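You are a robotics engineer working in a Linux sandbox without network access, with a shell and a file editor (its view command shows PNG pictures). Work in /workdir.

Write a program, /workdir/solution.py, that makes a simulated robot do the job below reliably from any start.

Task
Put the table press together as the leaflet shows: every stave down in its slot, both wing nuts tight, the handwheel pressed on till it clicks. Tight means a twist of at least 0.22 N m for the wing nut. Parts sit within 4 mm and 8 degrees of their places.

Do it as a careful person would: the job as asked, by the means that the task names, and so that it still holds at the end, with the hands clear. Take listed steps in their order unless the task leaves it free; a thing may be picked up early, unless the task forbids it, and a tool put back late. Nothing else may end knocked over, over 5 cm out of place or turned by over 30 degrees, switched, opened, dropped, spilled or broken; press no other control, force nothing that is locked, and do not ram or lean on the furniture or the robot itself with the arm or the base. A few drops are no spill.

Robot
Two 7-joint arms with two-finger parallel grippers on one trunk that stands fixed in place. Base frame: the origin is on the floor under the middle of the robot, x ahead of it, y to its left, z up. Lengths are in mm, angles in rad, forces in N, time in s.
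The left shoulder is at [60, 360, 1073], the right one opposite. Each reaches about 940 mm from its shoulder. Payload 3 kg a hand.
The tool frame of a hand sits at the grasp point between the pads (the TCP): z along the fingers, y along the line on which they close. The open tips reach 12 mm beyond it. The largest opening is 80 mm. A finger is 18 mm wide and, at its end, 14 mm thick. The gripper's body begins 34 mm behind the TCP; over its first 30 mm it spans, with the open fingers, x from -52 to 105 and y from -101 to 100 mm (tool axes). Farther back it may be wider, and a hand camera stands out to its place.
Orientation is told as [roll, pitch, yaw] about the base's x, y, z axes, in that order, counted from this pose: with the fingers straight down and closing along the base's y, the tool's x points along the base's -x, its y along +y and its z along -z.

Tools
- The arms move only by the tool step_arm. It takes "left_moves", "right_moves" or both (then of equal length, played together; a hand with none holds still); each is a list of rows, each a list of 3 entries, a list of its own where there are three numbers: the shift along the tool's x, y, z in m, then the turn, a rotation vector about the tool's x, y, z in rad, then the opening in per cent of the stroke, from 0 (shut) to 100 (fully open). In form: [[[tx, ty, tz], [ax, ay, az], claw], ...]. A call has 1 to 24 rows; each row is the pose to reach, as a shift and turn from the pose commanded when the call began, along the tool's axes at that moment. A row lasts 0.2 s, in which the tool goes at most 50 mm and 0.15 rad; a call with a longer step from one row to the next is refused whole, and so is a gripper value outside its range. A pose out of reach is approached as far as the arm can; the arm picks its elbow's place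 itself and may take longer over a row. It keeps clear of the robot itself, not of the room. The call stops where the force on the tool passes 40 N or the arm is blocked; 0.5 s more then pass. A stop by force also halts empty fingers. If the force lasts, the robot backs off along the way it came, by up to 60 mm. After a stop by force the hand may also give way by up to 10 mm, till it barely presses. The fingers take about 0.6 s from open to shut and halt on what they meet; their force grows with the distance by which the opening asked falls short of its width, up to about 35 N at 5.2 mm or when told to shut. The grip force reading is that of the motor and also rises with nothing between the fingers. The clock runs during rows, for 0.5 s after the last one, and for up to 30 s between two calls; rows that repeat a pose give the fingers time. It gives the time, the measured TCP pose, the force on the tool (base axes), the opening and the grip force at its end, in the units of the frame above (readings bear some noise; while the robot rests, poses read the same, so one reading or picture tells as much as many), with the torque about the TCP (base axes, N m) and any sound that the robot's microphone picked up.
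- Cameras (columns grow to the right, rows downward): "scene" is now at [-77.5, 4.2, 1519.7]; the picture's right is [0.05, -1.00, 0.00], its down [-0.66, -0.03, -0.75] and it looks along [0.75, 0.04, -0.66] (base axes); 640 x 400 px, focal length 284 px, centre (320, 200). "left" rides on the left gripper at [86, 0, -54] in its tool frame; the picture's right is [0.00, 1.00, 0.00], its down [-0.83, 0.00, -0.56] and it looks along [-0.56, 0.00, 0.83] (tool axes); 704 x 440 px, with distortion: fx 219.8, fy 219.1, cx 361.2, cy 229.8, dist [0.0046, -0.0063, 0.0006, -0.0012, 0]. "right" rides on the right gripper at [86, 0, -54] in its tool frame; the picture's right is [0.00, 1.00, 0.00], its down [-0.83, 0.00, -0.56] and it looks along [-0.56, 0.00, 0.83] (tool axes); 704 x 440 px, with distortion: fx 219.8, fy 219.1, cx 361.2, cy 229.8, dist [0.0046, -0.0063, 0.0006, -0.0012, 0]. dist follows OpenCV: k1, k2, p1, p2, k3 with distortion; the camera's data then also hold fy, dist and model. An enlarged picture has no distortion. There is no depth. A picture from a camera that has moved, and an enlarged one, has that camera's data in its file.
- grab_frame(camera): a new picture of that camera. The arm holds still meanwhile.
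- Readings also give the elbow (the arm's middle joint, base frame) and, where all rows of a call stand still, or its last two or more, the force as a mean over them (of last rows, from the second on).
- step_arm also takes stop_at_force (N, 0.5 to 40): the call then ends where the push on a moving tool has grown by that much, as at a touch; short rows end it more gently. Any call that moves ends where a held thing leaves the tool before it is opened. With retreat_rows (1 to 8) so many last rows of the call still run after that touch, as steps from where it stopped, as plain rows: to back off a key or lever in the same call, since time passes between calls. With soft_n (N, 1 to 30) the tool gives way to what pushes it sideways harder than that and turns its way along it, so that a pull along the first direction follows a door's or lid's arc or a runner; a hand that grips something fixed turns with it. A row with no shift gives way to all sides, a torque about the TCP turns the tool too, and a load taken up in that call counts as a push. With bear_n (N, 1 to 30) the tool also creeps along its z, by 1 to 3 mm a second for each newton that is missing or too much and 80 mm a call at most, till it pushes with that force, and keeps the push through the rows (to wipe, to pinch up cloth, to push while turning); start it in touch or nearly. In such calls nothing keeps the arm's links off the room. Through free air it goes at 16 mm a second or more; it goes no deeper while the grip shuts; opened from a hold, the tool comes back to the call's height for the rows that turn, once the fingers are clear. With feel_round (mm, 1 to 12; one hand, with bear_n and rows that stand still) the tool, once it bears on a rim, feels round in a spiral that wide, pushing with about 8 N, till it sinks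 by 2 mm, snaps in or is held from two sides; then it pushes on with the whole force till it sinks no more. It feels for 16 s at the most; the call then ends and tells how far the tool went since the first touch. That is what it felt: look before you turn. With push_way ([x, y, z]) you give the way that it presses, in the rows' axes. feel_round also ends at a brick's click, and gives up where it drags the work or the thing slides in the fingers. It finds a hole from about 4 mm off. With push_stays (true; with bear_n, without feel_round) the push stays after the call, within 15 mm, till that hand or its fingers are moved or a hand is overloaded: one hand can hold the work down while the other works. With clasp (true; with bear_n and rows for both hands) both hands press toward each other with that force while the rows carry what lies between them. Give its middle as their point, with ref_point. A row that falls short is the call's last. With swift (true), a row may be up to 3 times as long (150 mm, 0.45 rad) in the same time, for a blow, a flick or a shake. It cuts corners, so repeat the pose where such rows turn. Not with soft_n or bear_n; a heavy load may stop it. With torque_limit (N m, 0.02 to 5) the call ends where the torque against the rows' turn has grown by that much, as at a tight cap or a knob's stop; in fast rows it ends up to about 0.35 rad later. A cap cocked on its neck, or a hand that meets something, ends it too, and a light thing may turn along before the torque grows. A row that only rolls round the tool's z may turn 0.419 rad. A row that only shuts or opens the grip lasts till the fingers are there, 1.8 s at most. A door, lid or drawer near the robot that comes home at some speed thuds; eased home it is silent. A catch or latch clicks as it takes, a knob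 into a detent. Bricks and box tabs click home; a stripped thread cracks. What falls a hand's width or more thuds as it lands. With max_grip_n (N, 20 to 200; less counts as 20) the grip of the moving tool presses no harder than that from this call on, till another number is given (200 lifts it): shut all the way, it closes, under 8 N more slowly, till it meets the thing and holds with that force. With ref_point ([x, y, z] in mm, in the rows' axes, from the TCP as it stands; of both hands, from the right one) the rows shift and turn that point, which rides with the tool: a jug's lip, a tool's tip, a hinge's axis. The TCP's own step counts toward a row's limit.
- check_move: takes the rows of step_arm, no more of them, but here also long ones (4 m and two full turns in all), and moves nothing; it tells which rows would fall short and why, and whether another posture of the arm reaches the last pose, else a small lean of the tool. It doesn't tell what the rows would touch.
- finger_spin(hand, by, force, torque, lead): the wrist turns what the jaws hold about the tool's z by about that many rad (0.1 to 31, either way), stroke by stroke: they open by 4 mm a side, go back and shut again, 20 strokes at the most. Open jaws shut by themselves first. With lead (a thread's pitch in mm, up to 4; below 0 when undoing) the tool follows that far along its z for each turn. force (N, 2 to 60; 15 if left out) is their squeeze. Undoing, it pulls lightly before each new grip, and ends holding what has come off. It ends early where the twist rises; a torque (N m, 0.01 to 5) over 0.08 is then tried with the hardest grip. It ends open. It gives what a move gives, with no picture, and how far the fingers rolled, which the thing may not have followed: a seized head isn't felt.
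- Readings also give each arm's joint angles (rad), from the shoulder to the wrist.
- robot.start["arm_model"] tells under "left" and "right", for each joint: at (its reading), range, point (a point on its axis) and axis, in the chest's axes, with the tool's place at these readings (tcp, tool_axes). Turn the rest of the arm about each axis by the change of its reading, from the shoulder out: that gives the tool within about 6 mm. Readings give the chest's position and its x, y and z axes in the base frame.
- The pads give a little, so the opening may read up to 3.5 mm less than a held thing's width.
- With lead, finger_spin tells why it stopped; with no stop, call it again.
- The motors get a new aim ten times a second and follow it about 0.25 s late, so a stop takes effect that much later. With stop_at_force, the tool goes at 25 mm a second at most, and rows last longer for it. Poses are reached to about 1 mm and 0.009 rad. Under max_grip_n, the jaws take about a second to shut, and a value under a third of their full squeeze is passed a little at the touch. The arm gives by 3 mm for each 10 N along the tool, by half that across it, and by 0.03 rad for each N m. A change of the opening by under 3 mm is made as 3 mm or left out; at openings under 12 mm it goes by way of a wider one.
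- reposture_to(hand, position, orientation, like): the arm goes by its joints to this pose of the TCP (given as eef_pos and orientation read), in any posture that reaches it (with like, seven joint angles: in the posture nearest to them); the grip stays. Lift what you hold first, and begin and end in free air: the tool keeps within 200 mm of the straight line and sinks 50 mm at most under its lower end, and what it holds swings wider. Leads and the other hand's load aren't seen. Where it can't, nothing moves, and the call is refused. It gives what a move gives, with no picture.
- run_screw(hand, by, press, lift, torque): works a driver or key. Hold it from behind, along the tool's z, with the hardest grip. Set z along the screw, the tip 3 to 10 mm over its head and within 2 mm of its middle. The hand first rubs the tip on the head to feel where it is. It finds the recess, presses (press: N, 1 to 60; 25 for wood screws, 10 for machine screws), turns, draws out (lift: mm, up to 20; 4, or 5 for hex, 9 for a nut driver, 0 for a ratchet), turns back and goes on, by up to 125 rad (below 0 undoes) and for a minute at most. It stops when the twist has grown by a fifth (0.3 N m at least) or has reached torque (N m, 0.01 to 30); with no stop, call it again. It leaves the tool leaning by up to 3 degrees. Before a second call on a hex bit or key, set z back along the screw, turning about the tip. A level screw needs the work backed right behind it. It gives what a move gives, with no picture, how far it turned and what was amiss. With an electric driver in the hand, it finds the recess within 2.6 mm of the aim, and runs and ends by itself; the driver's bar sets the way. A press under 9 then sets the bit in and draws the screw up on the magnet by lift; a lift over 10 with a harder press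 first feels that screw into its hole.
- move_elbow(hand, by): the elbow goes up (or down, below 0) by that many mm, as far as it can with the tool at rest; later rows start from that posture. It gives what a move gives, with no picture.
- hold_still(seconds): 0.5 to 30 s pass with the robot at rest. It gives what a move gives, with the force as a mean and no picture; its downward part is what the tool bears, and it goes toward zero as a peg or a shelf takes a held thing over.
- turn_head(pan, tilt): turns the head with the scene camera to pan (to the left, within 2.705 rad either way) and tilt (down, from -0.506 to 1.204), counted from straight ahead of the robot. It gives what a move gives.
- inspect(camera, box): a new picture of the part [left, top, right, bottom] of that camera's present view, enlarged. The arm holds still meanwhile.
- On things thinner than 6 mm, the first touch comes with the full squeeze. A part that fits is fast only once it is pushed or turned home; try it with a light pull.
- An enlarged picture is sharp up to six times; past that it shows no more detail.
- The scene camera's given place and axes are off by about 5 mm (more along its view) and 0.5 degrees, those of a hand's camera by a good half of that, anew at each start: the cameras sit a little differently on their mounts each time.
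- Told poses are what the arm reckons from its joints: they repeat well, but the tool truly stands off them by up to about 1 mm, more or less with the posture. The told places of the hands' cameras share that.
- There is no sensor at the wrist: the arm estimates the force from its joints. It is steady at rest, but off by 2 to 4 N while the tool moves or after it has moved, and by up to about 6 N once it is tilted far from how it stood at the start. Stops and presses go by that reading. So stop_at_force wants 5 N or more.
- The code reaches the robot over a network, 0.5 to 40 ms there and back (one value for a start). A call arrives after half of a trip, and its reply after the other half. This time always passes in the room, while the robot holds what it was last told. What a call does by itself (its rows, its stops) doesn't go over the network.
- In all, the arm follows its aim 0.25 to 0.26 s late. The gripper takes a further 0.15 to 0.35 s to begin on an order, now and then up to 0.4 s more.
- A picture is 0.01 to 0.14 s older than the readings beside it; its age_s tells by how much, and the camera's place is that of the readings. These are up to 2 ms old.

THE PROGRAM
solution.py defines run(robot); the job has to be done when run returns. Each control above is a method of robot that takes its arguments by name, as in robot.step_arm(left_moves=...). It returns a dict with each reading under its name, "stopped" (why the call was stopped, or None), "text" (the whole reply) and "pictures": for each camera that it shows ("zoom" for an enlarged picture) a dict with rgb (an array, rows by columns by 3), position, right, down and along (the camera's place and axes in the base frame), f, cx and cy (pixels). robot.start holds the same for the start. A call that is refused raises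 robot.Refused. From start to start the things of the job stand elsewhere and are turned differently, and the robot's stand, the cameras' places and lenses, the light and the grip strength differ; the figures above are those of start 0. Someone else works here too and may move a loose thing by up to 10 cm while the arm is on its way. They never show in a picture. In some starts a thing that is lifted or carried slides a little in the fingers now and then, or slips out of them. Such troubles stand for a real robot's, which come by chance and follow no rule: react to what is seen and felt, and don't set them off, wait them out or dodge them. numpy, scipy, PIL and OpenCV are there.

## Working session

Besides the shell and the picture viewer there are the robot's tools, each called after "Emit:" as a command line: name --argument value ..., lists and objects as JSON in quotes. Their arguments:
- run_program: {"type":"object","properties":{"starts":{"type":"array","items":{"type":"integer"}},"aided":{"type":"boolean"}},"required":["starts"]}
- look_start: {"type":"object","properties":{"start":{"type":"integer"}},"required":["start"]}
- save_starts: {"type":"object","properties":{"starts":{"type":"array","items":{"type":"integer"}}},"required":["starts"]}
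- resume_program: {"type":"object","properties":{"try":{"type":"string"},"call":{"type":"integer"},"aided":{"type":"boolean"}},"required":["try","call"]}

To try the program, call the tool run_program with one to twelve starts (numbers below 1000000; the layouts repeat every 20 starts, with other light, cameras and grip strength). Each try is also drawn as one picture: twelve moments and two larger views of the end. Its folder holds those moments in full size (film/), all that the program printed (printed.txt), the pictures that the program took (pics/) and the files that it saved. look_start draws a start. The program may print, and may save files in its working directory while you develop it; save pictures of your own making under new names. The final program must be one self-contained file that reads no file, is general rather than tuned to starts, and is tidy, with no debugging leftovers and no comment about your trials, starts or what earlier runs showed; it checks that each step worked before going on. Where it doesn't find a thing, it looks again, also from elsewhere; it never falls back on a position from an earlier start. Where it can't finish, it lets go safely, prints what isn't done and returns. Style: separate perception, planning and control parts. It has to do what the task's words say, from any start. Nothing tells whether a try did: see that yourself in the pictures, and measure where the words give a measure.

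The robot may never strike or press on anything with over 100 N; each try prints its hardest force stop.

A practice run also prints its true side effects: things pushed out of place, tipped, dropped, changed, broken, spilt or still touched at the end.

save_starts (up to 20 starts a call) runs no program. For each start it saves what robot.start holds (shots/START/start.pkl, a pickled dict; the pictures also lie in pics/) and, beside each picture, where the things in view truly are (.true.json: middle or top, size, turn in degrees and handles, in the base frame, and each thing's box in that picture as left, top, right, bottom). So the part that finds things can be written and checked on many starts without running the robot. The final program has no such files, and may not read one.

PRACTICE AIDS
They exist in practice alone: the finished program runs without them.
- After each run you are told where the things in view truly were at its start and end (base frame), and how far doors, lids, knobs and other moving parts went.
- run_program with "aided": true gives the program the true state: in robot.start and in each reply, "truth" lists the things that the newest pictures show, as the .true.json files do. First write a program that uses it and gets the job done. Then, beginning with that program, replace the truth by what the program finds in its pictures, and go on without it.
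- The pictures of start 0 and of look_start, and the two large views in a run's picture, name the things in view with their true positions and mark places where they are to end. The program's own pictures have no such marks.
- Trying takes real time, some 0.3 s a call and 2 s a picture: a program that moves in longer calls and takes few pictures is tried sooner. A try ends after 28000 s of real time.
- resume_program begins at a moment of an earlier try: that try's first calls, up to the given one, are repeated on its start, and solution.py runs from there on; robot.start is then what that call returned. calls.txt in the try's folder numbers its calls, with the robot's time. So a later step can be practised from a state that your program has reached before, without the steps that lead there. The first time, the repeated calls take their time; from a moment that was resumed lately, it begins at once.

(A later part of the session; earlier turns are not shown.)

View /tmp/e1.png

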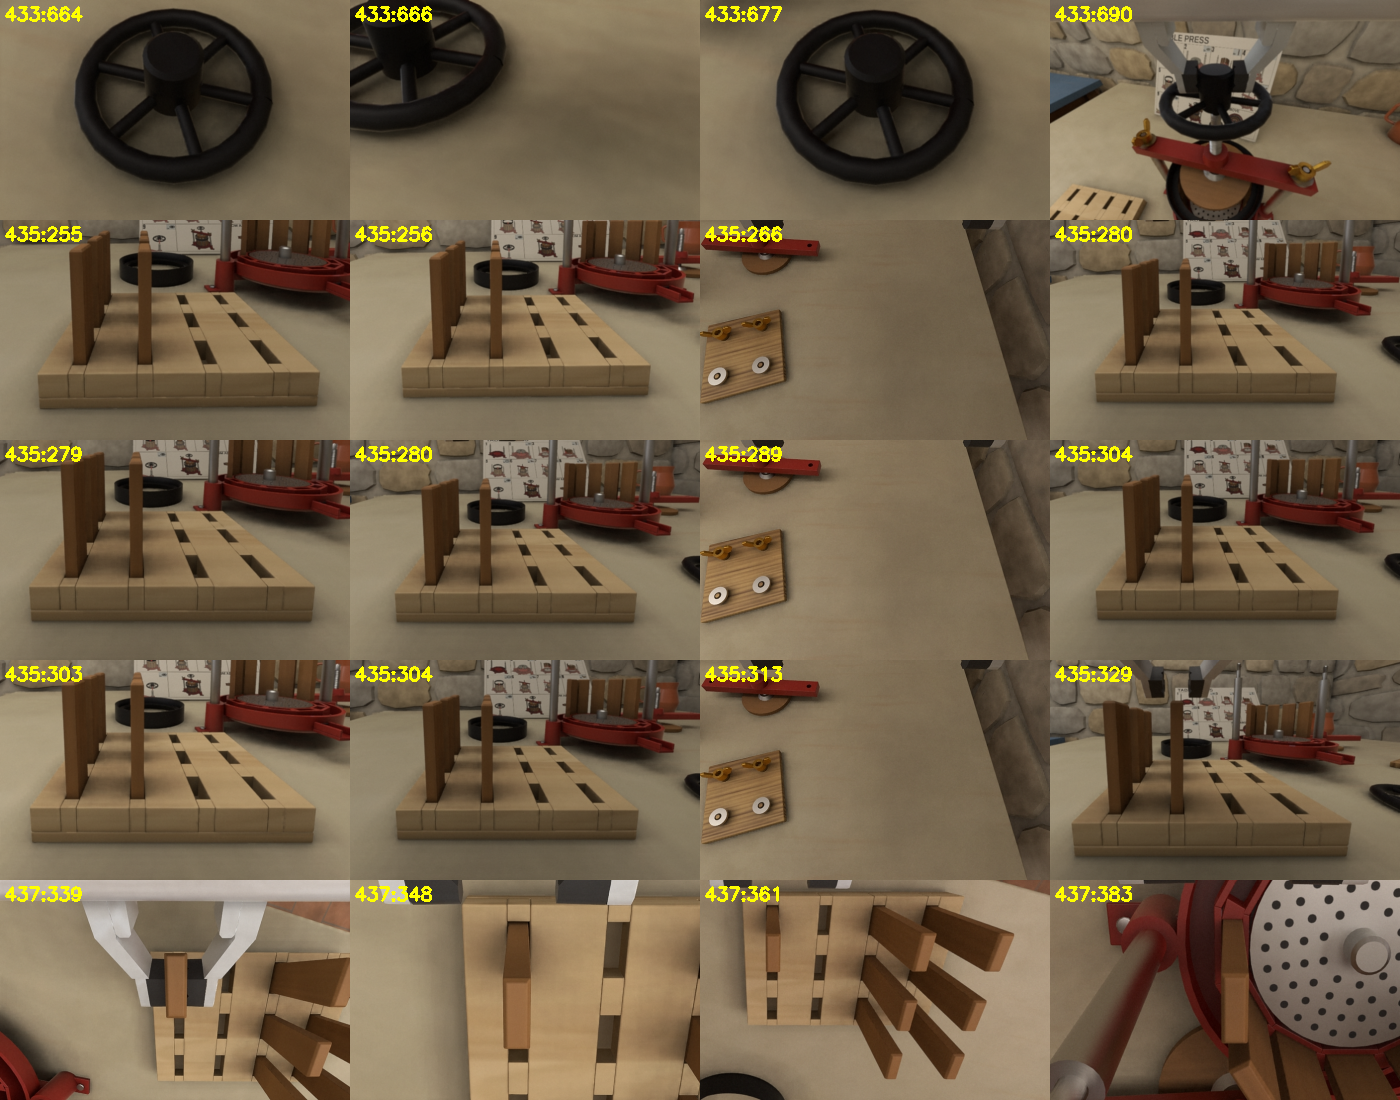

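```bash
cd /workdir; wc -l src/*.py; cat src/e_job.py | sed -n 1,520p
```

```text
   501 src/a_geometry.py
   564 src/b_perception.py
   686 src/c_planning.py
   331 src/d_control.py
   450 src/e_job.py
  2532 total


# =============================================================================
# The job: the leaflet's steps, each one checked before the next
# =============================================================================

STRIPS = [((560, 1020), (y - 190, y + 190)) for y in (-380, 0, 380)]
SEEN, SEEN_AFAR = 0.55, 0.42
ATTEMPTS, SETBACKS, MOVES = 5, 8, 90


class Scout:
    """Points the cameras, and keeps the bench up to date with what they show."""

    def __init__(self, body, bench):
        self.body, self.bench, self.things = body, bench, bench.things

    def use(self, side):
        return self.body.use(side, self.things)

    def face(self, side, target, distance, yaw=0, elevation=60):
        """Brings a hand's camera to look at a point from this distance; the angles are in degrees."""
        tool = vantage(Room(self.things), side, target, distance, yaw * DEG, elevation * DEG)
        if tool is None:
            raise Setback(f"the {side} hand can't get a view")
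        arm = self.use(side)
        arm.opening = 80.0
        arm.travel(self.things, tool)
        return arm

    def scene_looks(self):
        self.use(None)
        return [(self.body.look(np.array([[x0, (y0 + y1) / 2, TABLE], [x1, (y0 + y1) / 2, TABLE + 140]]), self.things),
                 ((x0, x1), (y0, y1))) for (x0, x1), (y0, y1) in STRIPS]

    def hand_looks(self):
        looks = []
        for area in STRIPS:
            middle = np.r_[np.mean(area, 1), TABLE]
            arm = self.face("left" if middle[1] > 0 else "right", middle, 430)
            looks.append((arm.look(np.array(list(product(*area, [TABLE]))), self.things), area))
        return looks

    def look_around(self, middle, half, distance):
        """Views of what lies within so many mm of a point: from three sides, and from the scene camera."""
        corners, views = middle + np.array(list(product((-half, half), (-half, half), (0, 30)))), []
        for yaw in (-70, 0, 70):
            side = "left" if middle[1] > 0.5 * distance * math.sin(yaw * DEG) else "right"
            with suppress(Setback):
                views.append(self.face(side, middle, distance, yaw).look(corners, self.things))
        self.use(None)
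        return views + [self.body.look(corners, self.things)]

    def locate(self, thing, looks):
        """Searches the whole table for a thing: with the scene camera, then with the hands'."""
        found = find(thing, looks)[0]
        if found.support < SEEN_AFAR and self.things:
            found = find(thing, self.hand_looks())[0]
        if found.support < SEEN_AFAR:
            raise Setback(f"the {thing.shape.name} isn't to be seen")
        return found.at

    def survey(self):
        """Finds everything on the table, and calibrates the cameras."""
        bench = self.bench
        for arm in self.body.arms.values():
            arm.move(PARKS[arm.side])
        looks = self.scene_looks()
        for shape in (BASE, RACK, BOARD, HOOP, WHEEL, PLATE, HEAD):
            bench.add(shape, self.locate(Thing(shape.joined(STOCK.get(shape, [])), np.eye(4)), looks))
        behind = ((bench.base.place[0] + 130, bench.base.place[0] + 390), (-260, 260))
        view = self.body.look(np.array(list(product(*behind, (TABLE, TABLE + 300)))), self.things)
        found = find(Thing(LEAFLET, np.eye(4)), [(view, behind)])[0]
        if found.support > 0.3:
            bench.add(LEAFLET, found.at)
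        marks = [bench.base, *bench.loose()]
        from_afar = [thing.centre for thing in marks]
        for side, way in (("right", -1), ("left", 1)):
            arm, at = self.calibrate(side, way)
            if side == "right":
                for thing in others(self.things, bench.base):
                    thing.at = shifted(thing.at, (at[:3, 3] - bench.base.place) * (1, 1, 0))
                bench.base.at = level(at, TABLE)
            bench.base.at = bench.base.at @ upright(yaw=yaw_of(inverse(bench.base.at) @ at) / 2)
            arm.adopt(bench.base.place - at[:3, 3])
            self.face(side, bench.base.place + (0, 250 * way, 0), 430)
            for thing in bench.loose():
                if (thing.place - bench.base.place)[1] * way > 0:
                    self.sight(arm, thing, 16)
        self.body.align_scene_camera(from_afar, [thing.centre for thing in marks])

    def calibrate(self, side, way):
        """Measures how a hand's camera sits on its mount; gives the arm, and the base's pose as that arm reckons it."""
        base, views = self.bench.base, []
        corners = carry(base.at, np.array(list(product((-110, 110), (-130, 130), [50]))))
        for yaw, elevation in ((0, 55), (-70 * way, 60), (20 * way, 42)):
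            arm = self.face(side, base.place + 50 * UP, 300, yaw, elevation)
            views.append(arm.look(corners, self.things))
        guess = Thing(BASE, base.at, includes=(base,))
        at, arm.mount = calibrate(views, guess, arm.look(Thing(PADS, arm.tool).surroundings(10), []))
        if min(match([view], replace(guess, at=at), (1, 1, 1, 0.005, 0.005, 0.005)).support for view in views) < SEEN:
            raise Setback("the base can't be measured")
        return arm, at

    def glance(self, arm, thing, span):
        """The best match for a thing within a span of where it is expected."""
        whole = self.bench.whole(thing)
        spin = 0.005 if thing.shape.symmetry == ROUND else 0.55 if thing.shape is WHEEL else 0.1
        view = arm.look(whole.surroundings(span + 8), self.things)
        return match([view], whole, (span, span, 1, 0.005, 0.005, spin), pose(thing.place))

    def sight(self, arm, thing, span):
        """Measures a thing that is within a span of where it is expected; tells if it is."""
        found = self.glance(arm, thing, span)
        if found.support >= SEEN:
            self.bench.put(thing, found.at)
        return found.support >= SEEN

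    def free_seats(self, thing):
        """Poses in which a fallen part may have ended up in the press or the rack."""
        seats = [seat for _, seat in self.bench.seats(thing.shape)]
        if thing.shape is NUT:
            seats = [raised(at, THREAD_LENGTH / 2) for seat in seats for at in spun(seat, 12)[:6]]
        rivals = others(self.bench.all(thing.shape), thing)
        return [at for at in seats if all(gap_between(at, other.at) > 12 for other in rivals)]

    def recover(self, thing, guess, half):
        """Searches round a guessed pose for a part that may lie anyhow, then from nearer; tells if it is found."""
        for span, distance, least in ((half, 340, SEEN_AFAR), (20, 150 + 2 * thing.shape.radius, SEEN)):
            middle = carry(guess, thing.shape.centre)
            middle[2] = min(middle[2], TABLE + 30 if span > 50 else math.inf)
            likely = [at for at in [guess, *self.free_seats(thing)]
                      if np.abs(carry(at, thing.shape.centre) - middle)[:2].max() < span]
            found = find_fallen(thing, self.look_around(middle, span + thing.shape.radius + 10, distance),
                                [(x - span, x + span) for x in middle[:2]], likely)
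            if found.support < least:
                return False
            guess = found.at
        self.bench.lodge(thing, guess)
        return True

    def clues(self, thing, looks):
        """Poses round which a fallen part may be, with spans: where it was lost, and whatever looks like it."""
        if any(gap_between(thing.at, seat) < 12 for seat in self.free_seats(thing)):
            yield thing.at, 20
        yield thing.at, 170 if thing.shape is STAVE else 130
        yield from ((found.at, 45) for found in find(thing, looks)[:2])
        yield from ((found.at, 45) for found in find(thing, self.hand_looks())[:2])

    def take_stock(self, missed=None):
        """Looks the table over, and finds the things again that aren't where they were."""
        looks = self.scene_looks()
        for thing in sorted(self.bench.loose(), key=lambda thing: thing.astray):
            whole = self.bench.whole(thing)
            views = [view for view, area in looks if area[1][0] <= thing.place[1] < area[1][1]]
            if thing.shape in SMALL or thing.shape in GRIPS and (thing.astray or thing.toppled):
                if not any(self.recover(thing, *clue) for clue in self.clues(thing, looks)):
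                    raise Setback(f"the {thing.shape.name} is lost")
            elif (thing is missed or thing.astray
                  or match(views, whole, (5, 5, 2, 0.01, 0.01, 0.05)).support < SEEN_AFAR):
                thing.astray = True
                self.bench.put(thing, self.locate(whole, looks))
                thing.astray = False

    def measure_load(self, arm, margin):
        """Sees how the part sits in the fingers; gives the view, and whether the part was clear in it."""
        load = arm.load
        load.thing.at = arm.tool @ load.grip
        view = arm.look(load.thing.surroundings(margin), self.things)
        found = match_held(view, load.thing, arm.tool)
        if found.support >= SEEN_AFAR:
            load.grip, load.thing.at = inverse(arm.tool) @ found.at, found.at
        return view, found.support >= SEEN_AFAR

    def check_seat(self, arm, thing, seat):
        """Measures a part that was put into a seat; tells how far above that it is."""
        thing.at, thing.holder, thing.astray = pose(seat[:3, 3], level(thing.at)[:3, :3]), None, True
        arm.travel(self.things, backed_off(Room(self.things), arm.side, arm.aim, arm.opening))
        view = arm.look(thing.surroundings(20), self.things)

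        def higher(by, spans):
            return match([view], Thing(thing.shape, raised(thing.at, by), includes=(thing,)), spans)

        if thing.shape is NUT:
            found = max((higher(THREAD_LENGTH / 2, (span, span, 7, 0.02, 0.02, 1.6)) for span in (1.2, 3.5)),
                        key=lambda found: min(found.support, 0.8))
        else:
            found = higher(0, (3, 3, 3, 0.04, 0.04, 0.03))
            proud = higher(10, (3, 3, 12, 0.1, 0.1, 0.03)) if found.support < 0.85 else found
            found = proud if proud.support > found.support + 0.1 else found
        if found.support < SEEN:
            raise Setback(f"the {thing.shape.name} isn't seen in its place")
        self.bench.lodge(thing, found.at)
        return (found.at - seat)[2, 3]


class Job:
    """Puts the parts in, one after the other."""

    def __init__(self, robot):
        self.body, self.bench = Body(robot), Bench()
        self.scout, self.things = Scout(self.body, self.bench), self.bench.things
        self.tight, self.freed = [], None

    def approach(self, transfer):
        """Goes to just above a part, with two looks on the way; tells whether it is where the plan took it to be."""
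        arm, thing, before = self.scout.use(transfer.side), transfer.thing, transfer.thing.at
        sought = thing.holder or thing
        above = raised(transfer.start @ transfer.grip.tool, 40)
        arm.opening = transfer.grip.opening
        if sought is self.bench.base:
            arm.travel(self.things, above)
            return True
        arm.travel(self.things, backed_off(Room(others(self.things, thing)), arm.side, above, arm.opening))
        if self.scout.sight(arm, sought, 8) or self.scout.sight(arm, sought, 22):
            after = shifted(before, thing.place - before[:3, 3]) if thing.shape is WHEEL else thing.at
            if gap_between(before, after) > 3.5 or angle_between(before, after) > 0.05:
                return False
            transfer.start = after @ inverse(before) @ transfer.start
            arm.move(raised(transfer.start @ transfer.grip.tool, 40), pace=SLOW, stop_at_force=14)
            found = self.scout.glance(arm, sought, 3)
            if found.support >= SEEN_AFAR or found.count < 25:
                return True
            arm.rise(30)
        self.scout.take_stock(missed=sought)
        return False

    def take(self, transfer):
        """Grasps a part and lifts it; gives the arm."""
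        arm, thing = self.body.arms[transfer.side], transfer.thing
        tool = transfer.start @ transfer.grip.tool
        arm.grasp(thing, tool, transfer.grip)
        thing.holder = None
        arm.move(raised(tool, 20), pace=0.15)
        arm.move(raised(tool, lift_of(thing)), pace=0.6)
        return arm

    def drag(self, transfer):
        """Moves a part along the table: in the fingers, or with their tips."""
        arm, thing = self.body.arms[transfer.side], transfer.thing
        tool, shift = transfer.start @ transfer.grip.tool, (transfer.goal.at - transfer.start)[:3, 3] * (1, 1, 0)
        if transfer.grip.width:
            arm.grasp(thing, tool, transfer.grip)
            arm.move(shifted(tool, shift), pace=0.2)
            arm.release()
            arm.rise(45)
        else:
            arm.shove(tool, shift)
            thing.at, thing.astray = shifted(thing.at, shift / 2), True
            self.scout.take_stock()

    def hover(self, arm, goals, goal):
        """Carries the load to above a goal, or above a better one if it has slid in the fingers; gives that goal."""
        load = arm.load
        for _ in range(ATTEMPTS):
            if not goal:
                grip = Grip(inverse(load.grip), load.opening, load.width)
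                goal = best_goal(Room(others(self.things, load.thing)), arm.side, grip, goals)[0]
            if not goal:
                break
            before = load.grip
            arm.travel(self.things, raised(goal.at, goal.drop) @ inverse(load.grip))
            if not self.scout.measure_load(arm, 22)[1] and goal.holder and load.thing.shape is not STAVE:
                break
            if gap_between(before, load.grip) < 4.5 and angle_between(before, load.grip) < 0.06:
                arm.move(raised(goal.at, goal.drop) @ inverse(load.grip), pace=0.4)
                return goal
            goal = None
        raise Setback(f"the {load.thing.shape.name} sits badly in the fingers")

    def put_in(self, arm, goals, goal):
        """Puts the load, which hovers over a goal, into the base or the rack; lets go, and looks at it."""
        thing, holder = arm.load.thing, goal.holder
        for attempt, pecks in enumerate(PECKS):
            if attempt:
                arm.rise(goal.drop - goal.entry - 3)
                goal = self.hover(arm, goals, goal)
            arm.move(raised(goal.at, goal.entry + 9) @ inverse(arm.load.grip), pace=0.4)
            aimed = goal.moved(drift_of(holder, self.scout.measure_load(arm, 45)[0]))
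            if arm.insert(aimed, pecks):
                break
        else:
            raise Setback(f"the {thing.shape.name} doesn't go in")
        if thing.shape is WHEEL and not arm.press_till_click():
            raise Setback("the handwheel doesn't click")
        nudge, opening = None, None
        if goal.lean:
            nudge, opening, _ = nudge_pose(Room(others(self.things, thing)), arm.side, arm.tool, aimed, 0)
            if nudge is None:
                raise Setback("there is no room to stand the stave up")
        arm.release(opening)
        thing.at, thing.holder = goal.rest, holder if thing.shape is WHEEL else None
        thing.astray = not thing.holder
        if goal.lean:
            arm.move(nudge, pace=0.08)
        arm.rise(40)
        if thing.astray:
            self.scout.check_seat(arm, thing, goal.rest)
        if not thing.holder:
            raise Setback(f"the {thing.shape.name} isn't down")

    def put_down(self, arm, goals, goal=None):
        """Carries the load to one of the goals, and leaves it there."""
        thing, goal = arm.load.thing, self.hover(arm, goals, goal)
        if goal.holder:
            self.put_in(arm, goals, goal)
        else:
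            arm.sink(goal.drop + 25)
            arm.release()
            thing.at = goal.rest
            arm.rise(40)

    def carry_out(self, transfer):
        if not self.approach(transfer):
            return
        if transfer.dragged:
            self.drag(transfer)
        else:
            self.put_down(self.take(transfer), transfer.goals, transfer.goal)

    def bring_on(self, shape, place):
        """Makes one transfer on the way to having a part of this shape at a place of the base."""
        base = self.bench.base
        parts = sorted(others(self.bench.all(shape), *self.bench.held_by(base)),
                       key=lambda part: gap_between(part.at, base.at))
        urgent = [part for part in parts if part is self.freed] or [part for part in parts if not part.holder]
        transfer = plan_next(self.things, urgent[:1] or parts, goals_for(shape, base, place))
        if not transfer:
            raise Setback(f"no arm can bring the {shape.name} to its place")
        self.freed = transfer.frees or self.freed
        try:
            self.carry_out(transfer)
        except Setback:
            transfer.thing.misses.append((transfer.side, transfer.start @ transfer.grip.tool))
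            raise

    def run_down(self, nut, seat, room, height):
        """Cranks a wing nut down its stud from this height; gives the arm."""
        centre = seat[:3, 3] + 10.5 * UP
        posture = plan_posture(room, np.arange(-120, 121, 30) * DEG, lambda lean, yaw: [
            beside_hub(centre, lean, yaw, bearing) for bearing in np.arange(0, 360, 45) * DEG], 0)
        if not posture:
            raise Setback("no hand can go round the wing nut")
        side, lean, yaw = posture
        poses = [beside_hub(centre + UP * max(height - turns * THREAD_LEAD, 0), lean, yaw,
                            yaw_of(nut.at) + math.pi / 2 - 2 * math.pi * turns)
                 for turns in np.arange(0, THREAD_LENGTH / THREAD_LEAD + 2.5, 1 / 24)]
        arm = self.scout.use(side)
        arm.opening = 0.0
        arm.travel(self.things, raised(poses[0], 35))
        arm.crank(poses)
        return arm

    def twist_home(self, nut, seat, room):
        """One stroke on a wing nut that is down; gives the arm, and whether the nut got tight."""
        def stroke(lean, yaw, step=15):
            return [leaning(seat[:3, 3] + 6 * UP, lean, yaw - k * DEG) for k in range(0, 91, step)]

        posture = plan_posture(room, yaw_of(nut.at) - 15 * DEG + np.array([0, math.pi]), stroke, FORK_OPENING + 5)
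        if not posture:
            raise Setback("no hand can twist the wing nut")
        arm, poses = self.scout.use(posture[0]), stroke(*posture[1:], 5)
        arm.opening = FORK_OPENING
        arm.travel(self.things, raised(poses[0], 40))
        return arm, arm.twist(poses, seat[:3, 3])

    def tighten(self, nut, seat):
        """Runs a wing nut down and twists it, till it is seen to be down and felt to be tight."""
        room, height = Room(others(self.things, nut, *self.bench.all(WASHER))), THREAD_LENGTH
        for _ in range(ATTEMPTS):
            height = self.scout.check_seat(self.run_down(nut, seat, room, height), nut, seat)
            if height < 4:
                arm, tight = self.twist_home(nut, seat, room)
                height = self.scout.check_seat(arm, nut, seat)
                if tight and height < 3:
                    self.tight.append(nut)
                    return
        raise Setback("the wing nut doesn't get tight")

    def open_steps(self):
        """The leaflet's steps that are still to be done."""
        def done(shape, place):
            part = self.bench.all(BASE) and self.bench.seated(shape, place)
            return part and (shape is not NUT or part in self.tight)

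        return [step for step in STEPS if not done(*step[1:])]

    def advance(self):
        """Does the next thing for the first step that is open."""
        _, shape, place = self.open_steps()[0]
        nut = self.bench.seated(shape, place)
        if nut:
            self.tighten(nut, self.bench.base.at @ place)
        else:
            self.bring_on(shape, place)

    def free_hands(self):
        """Takes the hands up out of the work; what one of them holds is put aside."""
        for arm in self.body.arms.values():
            if arm.load and not arm.holding:
                lost = arm.load.thing
                arm.release()
                lost.at, lost.astray = raised(lost.at, TABLE - lost.balls()[:, 2].min()), True
            if not arm.parked:
                arm.rise(45)
            if arm.load:
                self.put_down(arm, righting_goals(self.things, arm.load.thing))

    def persist(self, action, regroup):
        """Does something; after a setback, it frees the hands, regroups and tries again."""
        for attempt in range(SETBACKS):
            try:
                if attempt:
                    self.free_hands()
                    regroup()
                return action()
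            except Setback as setback:
                trouble = setback
        raise trouble

    def withdraw(self):
        """Leaves both hands empty and parked; a part that can't be put aside is lowered where it is."""
        with suppress(Setback):
            self.free_hands()
        for arm in self.body.arms.values():
            if arm.load:
                with suppress(Setback):
                    arm.sink(arm.tool[2, 3] - TABLE)
                arm.release()
                arm.rise(45)
        self.scout.use(None)

    def run(self):
        try:
            self.persist(self.scout.survey, self.things.clear)
            for _ in range(MOVES):
                if self.open_steps():
                    self.persist(self.advance, self.scout.take_stock)
        except Setback as trouble:
            print(f"Stopped, because {trouble}.")
        if self.open_steps():
            print("Not done:", ", ".join(name for name, *_ in self.open_steps()))
        try:
            self.withdraw()
        except Setback as trouble:
            print(f"The hands aren't parked, because {trouble}.")


def run(robot):
    Job(robot).run()
```

```bash
cd /workdir; cat dev/build.py; ls dev; cat dev/ed.py; sed -n 1,330p src/b_perception.py
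```

```text
"""python3 dev/build.py [-|dev [RUN K] [stop=NAME] [extra.py]]: writes solution.py; also /tmp/press.py (library only)."""
import sys,glob,pickle
lib=''.join(open(f).read() for f in sorted(glob.glob('/workdir/src/[a-z]_*.py')))
open('/tmp/press.py','w').write(lib)
a=sys.argv[1:]
if a[:1]==['-']: sys.exit()
if a[:1]==['dev']:
    skip=[int(k) for x in a if x.startswith('skip=') for r in x[5:].split(',') for k in range(int(r.split('-')[0]),int(r.split('-')[-1])+1)]
    stop=[x[5:] for x in a if x.startswith('stop=')]; extra=[x for x in a if x.endswith('.py')]; a=[x for x in a if '=' not in x and x not in extra]
    path=None
    if len(a)>1:
        path=sorted(glob.glob(f'/workdir/runs/{a[1]}*'))[0]+f'/state{a[2]}.pkl'; print(path,'call',pickle.load(open(path,'rb'))['calls'])
    lib+=f'\n\nRESUME, STOP_AT, SKIP = {path!r}, {stop[0] if stop else None!r}, {skip!r}\n'+open('/workdir/dev/log.py').read()+''.join(open(x).read() for x in extra)
open('/workdir/solution.py','w').write(lib)
base.py
build.py
drop.py
drop2.py
drop3.py
ed.py
ev.py
held.py
hooks.py
layouts.py
log.py
lookwheel.py
m_base.py
m_base2.py
m_parts.py
m_parts2.py
m_parts3.py
measure.py
mont.py
p
pecks.py
pics.py
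plan_all.py
plancases.pkl
refind.py
regress.py
rescue.py
tools.py
top.py
verbose.py
verbose2.py
viz.py
x1.py
x10.py
x2.py
x3.py
x4.py
x4lib.py
x5.py
x6.py
x6lib.py
x7.py
x8.py
x9.py
def sub(f,a,b,n=1):
    f='/workdir/src/'+{'a':'a_geometry.py','b':'b_perception.py','c':'c_planning.py','d':'d_control.py','e':'e_job.py'}[f] if len(f)==1 else f
    s=open(f).read(); assert a in s,(f,a); assert n==0 or s.count(a)==1,(f,a,s.count(a)); open(f,'w').write(s.replace(a,b))
def block(f,start,end,new):
    """replaces from the text start up to (not including) the text end"""
    f='/workdir/src/'+{'a':'a_geometry.py','b':'b_perception.py','c':'c_planning.py','d':'d_control.py','e':'e_job.py'}[f] if len(f)==1 else f
    s=open(f).read(); assert s.count(start)==1,(start,s.count(start)); i=s.index(start); j=s.index(end,i+1) if end else len(s); open(f,'w').write(s[:i]+new+s[j:])


# =============================================================================
# Perception: models are laid over enlarged pictures, edge on edge
# =============================================================================

CAMERA_IN_TOOL = pose((86, 0, -54), Rotation.from_matrix(
    np.c_[(0, 1, 0), (-0.8268, 0, -0.5625), (-0.5625, 0, 0.8268)]).as_matrix())
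ANGLE_BINS = 8
STAVE_TINT = (0.28, 0.30)   # log(red / green) and log(green / blue), beyond those of the table
STAVE_BODY = np.array(list(product((-10, 0, 10), (-2.5, 2.5), np.linspace(3, 97, 12))))


def camera_pose(picture):
    axes = np.c_[picture["right"], picture["down"], picture["along"]]
    return pose(picture["position"], Rotation.from_matrix(axes).as_matrix())


def direction_bins(runs):
    return np.round(np.arctan2(runs[..., 1], runs[..., 0]) * ANGLE_BINS / math.pi).astype(int) % ANGLE_BINS


class View:
    """A picture, the place of its camera, and the things that may hide others in it."""

    def __init__(self, picture, mount, screens):
        self.told = camera_pose(picture)
        self.at = self.told @ mount
        self.focal = picture["f"]
        self.centre = np.array([picture["cx"], picture["cy"]]) - 0.5
        self.image = cv2.GaussianBlur(picture["rgb"].astype(np.float32), (0, 0), 1.0)
        self.size = np.array(self.image.shape[1::-1])
        self.screens = screens
        self.spreads = {}

    def project(self, points):
        local = (points - self.at[:3, 3]) @ self.at[:3, :3]
        return local[..., :2] / np.maximum(local[..., 2:], 1.0) * self.focal + self.centre

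    def holds(self, pixels, border=4):
        return ((pixels > border) & (pixels < self.size - border)).all(-1)

    def pixels_per_mm(self, point):
        return self.focal / max((point - self.at[:3, 3]) @ self.at[:3, 2], 1.0)

    def unhidden(self, points, things):
        eye = self.at[:3, 3]
        free = np.ones(len(points), bool)
        for thing in things:
            back = inverse(thing.at)
            free &= ~thing.shape.hides(carry(back, points), carry(back, eye))
        return free

    def screens_of(self, thing):
        return [other for other in self.screens if not other.astray and other not in (thing, *thing.includes)]

    def edges_of(self, thing, at, alone=False):
        """Points and directions of the edges that the camera would see with the thing at this pose."""
        points, ways, rods = np.split(thing.shape.edges, [3, 6], 1)
        points, ways = carry(at, points), ways @ at[:3, :3].T
        points = points + rods * unit(np.cross(ways, points - self.at[:3, 3]))
        keep = self.holds(self.project(points)) | alone
        points, ways = points[keep], ways[keep]
        keep = self.unhidden(points, [Thing(thing.shape, at)] + ([] if alone else self.screens_of(thing)))
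        return points[keep], ways[keep]

    @cached_property
    def slopes(self):
        """For each of several directions, how clearly an edge runs that way at each pixel."""
        dx, dy = (cv2.Sobel(self.image, cv2.CV_32F, k, 1 - k) / 4 for k in (1, 0))
        xx, yy, xy = (dx * dx).sum(2), (dy * dy).sum(2), (dx * dy).sum(2)
        power = np.hypot(xx - yy, 2 * xy) + 1e-6
        clear = power / (power + self.faint ** 2 * 4)
        angles = np.arange(ANGLE_BINS) * 2 * math.pi / ANGLE_BINS
        return [clear * np.maximum(((yy - xx) * math.cos(a) - 2 * xy * math.sin(a)) / power, 0) ** 3
                for a in angles]

    def overlook(self, things):
        """Wipes out the slopes that these things account for, and those as weak as the ripples of a glare."""
        steps = cv2.morphologyEx(self.image, cv2.MORPH_GRADIENT, np.ones((3, 3), np.uint8))
        bold = np.clip(np.linalg.norm(steps, axis=2) / (np.linalg.norm(self.image, axis=2) + 9) / 0.04 - 0.75, 0, 1)
        self.slopes = [slope * bold for slope in self.slopes]
        for thing in things:
            points, ways = self.edges_of(thing, thing.at)
            strokes = self.project(points[:, None] + ways[:, None] * [[-6], [6]])
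            bins = direction_bins(strokes[:, 1] - strokes[:, 0])
            width = int(np.clip(2.6 * self.pixels_per_mm(thing.place), 3, 15))
            for k, slope in enumerate(self.slopes):
                alike = strokes[np.abs(wrap(bins - k, ANGLE_BINS)) <= 1]
                cv2.polylines(slope, list(alike.round().astype(np.int32)), False, 0, width)
        self.spreads = {}

    @cached_property
    def faint(self):
        """The step in colour over two pixels below which an edge is lost in the grain."""
        steps = np.linalg.norm(self.image[::3, 2::3] - self.image[::3, :-2:3], axis=2)
        return max(1.5, 2.0 * float(np.percentile(steps, 35)))

    def likeness(self, pixels, runs, reach, shown=1.0):
        """For sets of pixels: how clearly edges run these ways within reach of them."""
        size = 2 * max(step for step in (0, 1, 2, 3, 4, 6, 9, 13, 19, 28) if step <= 1.1 * reach) + 1
        if size not in self.spreads:
            disc = cv2.getStructuringElement(cv2.MORPH_ELLIPSE, (size, size))
            maps = np.stack([cv2.blur(cv2.dilate(m.astype(np.float32), disc), (size, size)) for m in self.slopes])
            self.spreads = dict(list(self.spreads.items())[-3:])
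            self.spreads[size] = np.pad(maps - 0.5 * maps.mean(0), ((0, 0), (1, 1), (1, 1)))
        spots = np.clip(np.round(pixels).astype(int) + 1, 0, self.size + 1)
        values = self.spreads[size][direction_bins(runs), spots[..., 1], spots[..., 0]] * shown
        return values.sum(-1) / max(values.shape[-1], 1)

    def scores(self, thing, at, shifts, step, bare=None):
        """How well the thing fits the picture after each of these shifts, which lie a step apart."""
        points, ways = self.edges_of(thing, at, alone=True)
        every = len(points) // 91 + 1
        points, ways = points[::every], ways[::every]
        pixels = self.project(points + shifts[:, None])
        return self.likeness(pixels, self.project(points + ways) - self.project(points),
                             0.5 * step * min(self.pixels_per_mm(np.r_[at[:2, 3], TABLE]), 12),
                             1.0 if bare is None else self.read(bare, pixels))

    @cached_property
    def ground(self):
        """For every fourth pixel of every fourth row, the point of the table's plane that lies behind it."""
        grid = np.stack(np.meshgrid(*(np.arange(0, n, 4) for n in self.size)), -1)
        rays = np.dstack([(grid - self.centre) / self.focal, np.ones(grid.shape[:2])]) @ self.at[:3, :3].T
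        return self.at[:3, 3] + rays * (TABLE - self.at[2, 3]) / np.minimum(rays[..., 2:], -1e-3)

    def bare(self, things):
        """A small picture that tells where none of these things is seen."""
        free = self.unhidden(self.ground.reshape(-1, 3), things).reshape(self.ground.shape[:2])
        return cv2.erode(free.astype(np.uint8), np.ones((3, 3), np.uint8))

    def read(self, small, pixels):
        """The values of a small picture at these pixels; 0 outside it."""
        spots = np.clip(pixels, 0, self.size - 1).astype(int) // 4
        return small[spots[..., 1], spots[..., 0]] * self.holds(pixels, 0)

    def wood(self, known):
        """A small picture: 1 where it shows a stave's tint that no known thing explains, -1 where it shows no stave."""
        logs, bare = np.log(self.image[::4, ::4] + 6), self.bare(known) > 0
        tints, ahead = logs[..., :2] - logs[..., 1:], self.ground[..., 0] - known[0].place[0]
        table = bare & (ahead > TABLE_FRONT) & (ahead < 150)
        usual = np.median(tints[table] if table.any() else tints[0], 0)
        unlike = np.linalg.norm(tints - usual - STAVE_TINT, axis=2)
        wooden = [thing for thing in known if thing.shape in (STAVE, HEAD, BOARD, LEAFLET)]
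        return np.where(unlike < 0.13, self.bare(wooden), 0).astype(int) - (unlike > np.where(bare, 0.13, 0.35))

    def votes(self, wood, points, thing):
        """What such a picture tells of points at which a stave may be; 0 for those that are hidden."""
        return self.read(wood, self.project(points)) * self.unhidden(points, self.screens_of(thing))

    def nearest_edges(self, pixels, along, reach):
        """How far to the side of each pixel the likeliest edge lies, and how strong that is."""
        across = np.c_[-along[:, 1], along[:, 0]]
        steps = np.arange(-math.ceil(reach) - 1, math.ceil(reach) + 1.1, 0.5)
        profile = 0
        for k in (-2, 0, 2):
            spots = (pixels + k * along)[:, None] + steps[:, None] * across[:, None]
            profile += cv2.remap(self.image, spots.astype(np.float32), None, cv2.INTER_LINEAR,
                                 borderMode=cv2.BORDER_REPLICATE) / 3
        rise = np.linalg.norm(profile[:, 2:] - profile[:, :-2], axis=2)
        before, here, after, steps = rise[:, :-2], rise[:, 1:-1], rise[:, 2:], steps[2:-2]
        peaks = (here >= after) & (here > before) & (here > self.faint / 2)
        merit = peaks * np.sqrt(here) * np.exp(-0.5 * (steps / (0.6 * reach)) ** 2)
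        best = np.arange(len(pixels)), merit.argmax(1)
        bend = np.minimum(before[best] - 2 * here[best] + after[best], -1e-6)
        offset = steps[best[1]] + np.clip(0.25 * (before[best] - after[best]) / bend, -0.5, 0.5)
        return offset, here[best] * peaks[best] / self.faint


@dataclass
class Match:
    """A pose found for a thing; support is the share of its visible edge points that the picture bears out."""
    at: np.ndarray
    support: float = 0.0
    count: int = 0
    strain: float = 0.0


def moved(at, twist, frame):
    """The pose after a shift twist[:3] and a turn twist[3:], both in the given frame."""
    return frame @ pose(twist[:3], Rotation.from_rotvec(twist[3:]).as_matrix()) @ inverse(frame) @ at


def sweep(views, thing, frame, middle, spans, keep):
    """Tries a grid of twists around the middle one; gives the best few and the grid's half steps."""
    at = moved(thing.at, middle, frame)
    sights = [(view, *view.edges_of(thing, at)) for view in views]
    sights = [sight for sight in sights if len(sight[1]) >= 8]
    if not sights:
        return [middle], np.zeros(6)
    arms = carry(inverse(frame), np.vstack([sight[1] for sight in sights])) - middle[:3]
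    levers = np.r_[1, 1, 1, np.sqrt((arms ** 2).sum(1).mean() - (arms ** 2).mean(0))]
    step = 0.8
    while np.prod(2 * np.round(spans * levers / step) + 1) > 5000:
        step *= 1.15
    counts = np.round(spans * levers / step).astype(int)
    axes = [np.arange(-n, n + 1) * step / lever for n, lever in zip(counts, levers)]
    twists = middle + np.stack(np.meshgrid(*axes), -1).reshape(-1, 6)
    turns = frame[:3, :3] @ Rotation.from_rotvec(twists[:, 3:]).as_matrix()
    scores, best = 0, []
    for view, points, ways in sights:
        strokes = np.stack([points, points + ways])[:, ::math.ceil(len(points) / 160)]
        first, second = (view.project(ends @ turns.transpose(0, 2, 1) + carry(frame, twists[:, None, :3]))
                         for ends in carry(inverse(frame) @ thing.at @ inverse(at), strokes))
        reach = 0.5 * step * view.pixels_per_mm(points.mean(0))
        scores += view.likeness(first, second - first, reach) * len(points) / len(arms)
    while len(best) < keep and scores.max() > -1:
        best.append(twists[scores.argmax()])
        scores[(np.abs(twists - best[-1]) * levers).max(1) < 2.5 * step] = -1
    return best, np.where(counts > 0, step / levers, 0) * (step > 1.6)


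def edge_equations(view, thing, at, frame, reach_mm):
    """Edge offsets in pixels, their weights, and how they change with twists of the thing and the camera."""
    points, ways = view.edges_of(thing, at)
    if len(points) < 6:
        return np.zeros(0), np.zeros(0), np.zeros((0, 12))
    pixels = view.project(points)
    along = unit(view.project(points + ways) - pixels)
    reach = np.clip(reach_mm * view.pixels_per_mm(points.mean(0)), 2.0, 24.0)
    offsets, strength = view.nearest_edges(pixels, along, reach)
    weights = np.minimum(strength / 3, 1) / (1 + (offsets / (0.35 * reach)) ** 2) ** 2
    seen = carry(inverse(view.at), points)
    across = np.c_[-along[:, 1], along[:, 0]]
    pull = np.c_[across, -(across * seen[:, :2]).sum(1) / seen[:, 2]] * view.focal / seen[:, 2:]
    push = pull @ view.at[:3, :3].T @ frame[:3, :3]
    slopes = np.c_[push, np.cross(carry(inverse(frame), points), push), -pull, -np.cross(seen, pull)]
    return offsets, weights, slopes


def refine(views, thing, frame, twist, spans, reaches=(2.0, 1.5, 1.2, 0.9, 0.7, 0.7)):
    """Draws the model's edges onto the pictures', against springs that hold it to the expected pose."""
    def equations(reach):
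        at, pivot = moved(thing.at, twist, frame), shifted(frame, frame[:3, :3] @ twist[:3])
        return map(np.concatenate, zip(*(edge_equations(view, thing, at, pivot, reach) for view in views)))

    springs = np.diag((2 / spans) ** 2)
    for offsets, weights, slopes in map(equations, reaches):
        scaled = slopes[:, :6].T * weights / 4
        twist = twist + np.linalg.solve(scaled @ slopes[:, :6] + springs, scaled @ offsets - springs @ twist)
    _, weights, _ = equations(1.6)
    support = float(np.mean(np.minimum(weights / 0.5, 1))) if len(weights) else 0.0
    return Match(moved(thing.at, twist, frame), support, len(weights), float(((twist / spans) ** 2).sum()))


def match(views, thing, spans, frame=None, keep=3):
    """Finds the thing within these spans (3 shifts, 3 turns, in its own or the given frame) of its pose."""
    frame = thing.at if frame is None else frame
    spans = np.array(spans, float)
    starts, finer = sweep(views, thing, frame, np.zeros(6), spans, keep)
    while finer.any():
        found = [sweep(views, thing, frame, start, finer, 1) for start in starts]
        starts, finer = [f[0][0] for f in found], found[0][1]
    matches = [refine(views, thing, frame, start, spans) for start in [np.zeros(6)] + starts]
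    return max(matches, key=lambda m: (m.support - 0.04 * m.strain) * min(m.count, 0.8 * matches[0].count + 1))


def match_edge_on(view, stave, tool):
    """A stave in the fingers shows its narrow side: how far it has slid along its length, and little else."""
    def fit(at):
        return refine([view], Thing(STAVE, at, includes=(stave,)), pose(tool[:3, 3], at[:3, :3]), np.zeros(6),
                      np.array([0.3, 1.0, 1.0, 0.02, 0.003, 0.01]), (1.2, 0.9, 0.7, 0.7))

    def tints(at):
        spots = np.clip(view.project(carry(at, side)), 0, view.size - 1).astype(int)
        return np.diff(np.log(view.image[spots[:, 1], spots[:, 0]] + 1))

    eye = carry(inverse(stave.at), view.at[:3, 3])
    side = np.linspace(*((math.copysign(STAVE_HALF[0], eye[0]), 0, z) for z in (1.5, 98.5)), 98)
    aside = max((0, -1.2, 1.2, -2.4, 2.4), key=lambda y: fit(stave.at @ upright(y=y)).support - 0.03 * abs(y))
    slides = np.arange(-24, 29, 1.5)
    found = [fit(stave.at @ upright(y=aside, z=-by)) for by in slides]
    unmoved, far = found[np.abs(slides).argmin()], np.abs(slides) > 4
    wood = np.median(tints(unmoved.at), 0)
    foreign = np.array([(np.linalg.norm(tints(m.at) - wood, axis=1) > 0.22).sum() for m in found]) * (abs(eye[0]) > 30)
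    doubts = 0.7 * foreign + 0.06 * unmoved.count * far + 0.4 * np.maximum(-slides, 0)
    best = np.argmax([(m.support - 0.5) * m.count for m in found] - doubts)
    return found[best] if far[best] else unmoved


def match_held(view, thing, tool):
    """The pose of a part in the fingers: where it was, unless the picture clearly shows that it has slid."""
    if thing.shape is STAVE and abs(thing.at[:3, 1] @ tool[:3, 1]) > 0.7:
        return match_edge_on(view, thing, tool)
    spin, swing = 0.01 if thing.shape.symmetry == ROUND else 0.08, min(12 / thing.shape.radius, 0.4)
    found = match([view], thing, (3, 0.7, 3, 0.025, 0.06, spin), tool)
    for spans in ((14, 1, 20, 0.03, 0.35, spin), (5, 2, 7, swing, swing, swing)):
        slid = match([view], thing, spans, tool) if found.support < 0.8 else found
        found = slid if slid.support > found.support + 0.1 else found
    if thing.shape.symmetry > 2:
        found.at = found.at @ upright(yaw=-yaw_of(inverse(thing.at) @ found.at))
    return found


def drift_of(holder, view):
    """The small change that takes the base or the rack to where a close view shows it; none if that is unclear."""
    near, far = (match([view], holder, (span, span, 1, 0.004, 0.004, 0.006)) for span in (1.5, 5))
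    seen = far if far.support > near.support + 0.15 else near
    return seen.at @ inverse(holder.at) if seen.support > 0.65 and seen.count > 60 else np.eye(4)


def rests_of(shape, turns, *lies):
    """The poses in which a shape may rest on a level top: upright, or laid over by these rotations."""
    return [upright(yaw=yaw * DEG) @ (np.eye(4) if lie is None else shape.lying(lie))
            for lie in lies for yaw in turns]


RESTS = {shape.name: rests_of(shape, turns, None) for shape, turns in (
    (BASE, range(-15, 16, 5)), (RACK, range(-50, 51, 5)), (BOARD, range(-54, 55, 6)), (LEAFLET, range(-24, 25, 2)),
    (PLATE, [0]), (HOOP, [0]), (WASHER, [0]), (WHEEL, range(0, 60, 15)), (HEAD, range(0, 180, 5)),
    (NUT, range(0, 180, 15)), (STAVE, range(0, 180, 15)))}
RESTS[STAVE.name] += rests_of(STAVE, range(0, 180, 5), turn("x", 90 * DEG), turn("y", 90 * DEG))
RESTS[NUT.name] += rests_of(NUT, range(0, 360, 15), turn("x", 124 * DEG), *ON_ITS_SIDE[NUT][:2])
RESTS_AFTER_FALL = {name: list(rests) for name, rests in RESTS.items()}
RESTS_AFTER_FALL[WHEEL.name] += rests_of(WHEEL, range(0, 360, 20), *ON_ITS_SIDE[WHEEL], turn("x", math.pi))
RESTS_AFTER_FALL[HEAD.name] += rests_of(HEAD, range(0, 360, 6), turn("y", 114 * DEG))


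def tiles_of(area, size):
    """The middles of the tiles, at most so wide, that cover an area; and the tiles' half sizes."""
    marks = [np.linspace(a, b, 2 * math.ceil((b - a) / size) + 1) for a, b in area]
    return [np.array([x, y, TABLE]) for x, y in product(*(m[1::2] for m in marks))], [m[1] - m[0] for m in marks]


def search(view, thing, area, step=6.0):
    """Scores the places on an area of the bare table for a thing; gives the best of each tile and rest."""
    bare = view.bare(view.screens_of(thing))
    middles, halves = tiles_of(area, 130)
    shifts = np.stack(np.meshgrid(*(np.arange(-half, half, step) for half in halves), 0), -1).reshape(-1, 3)
```

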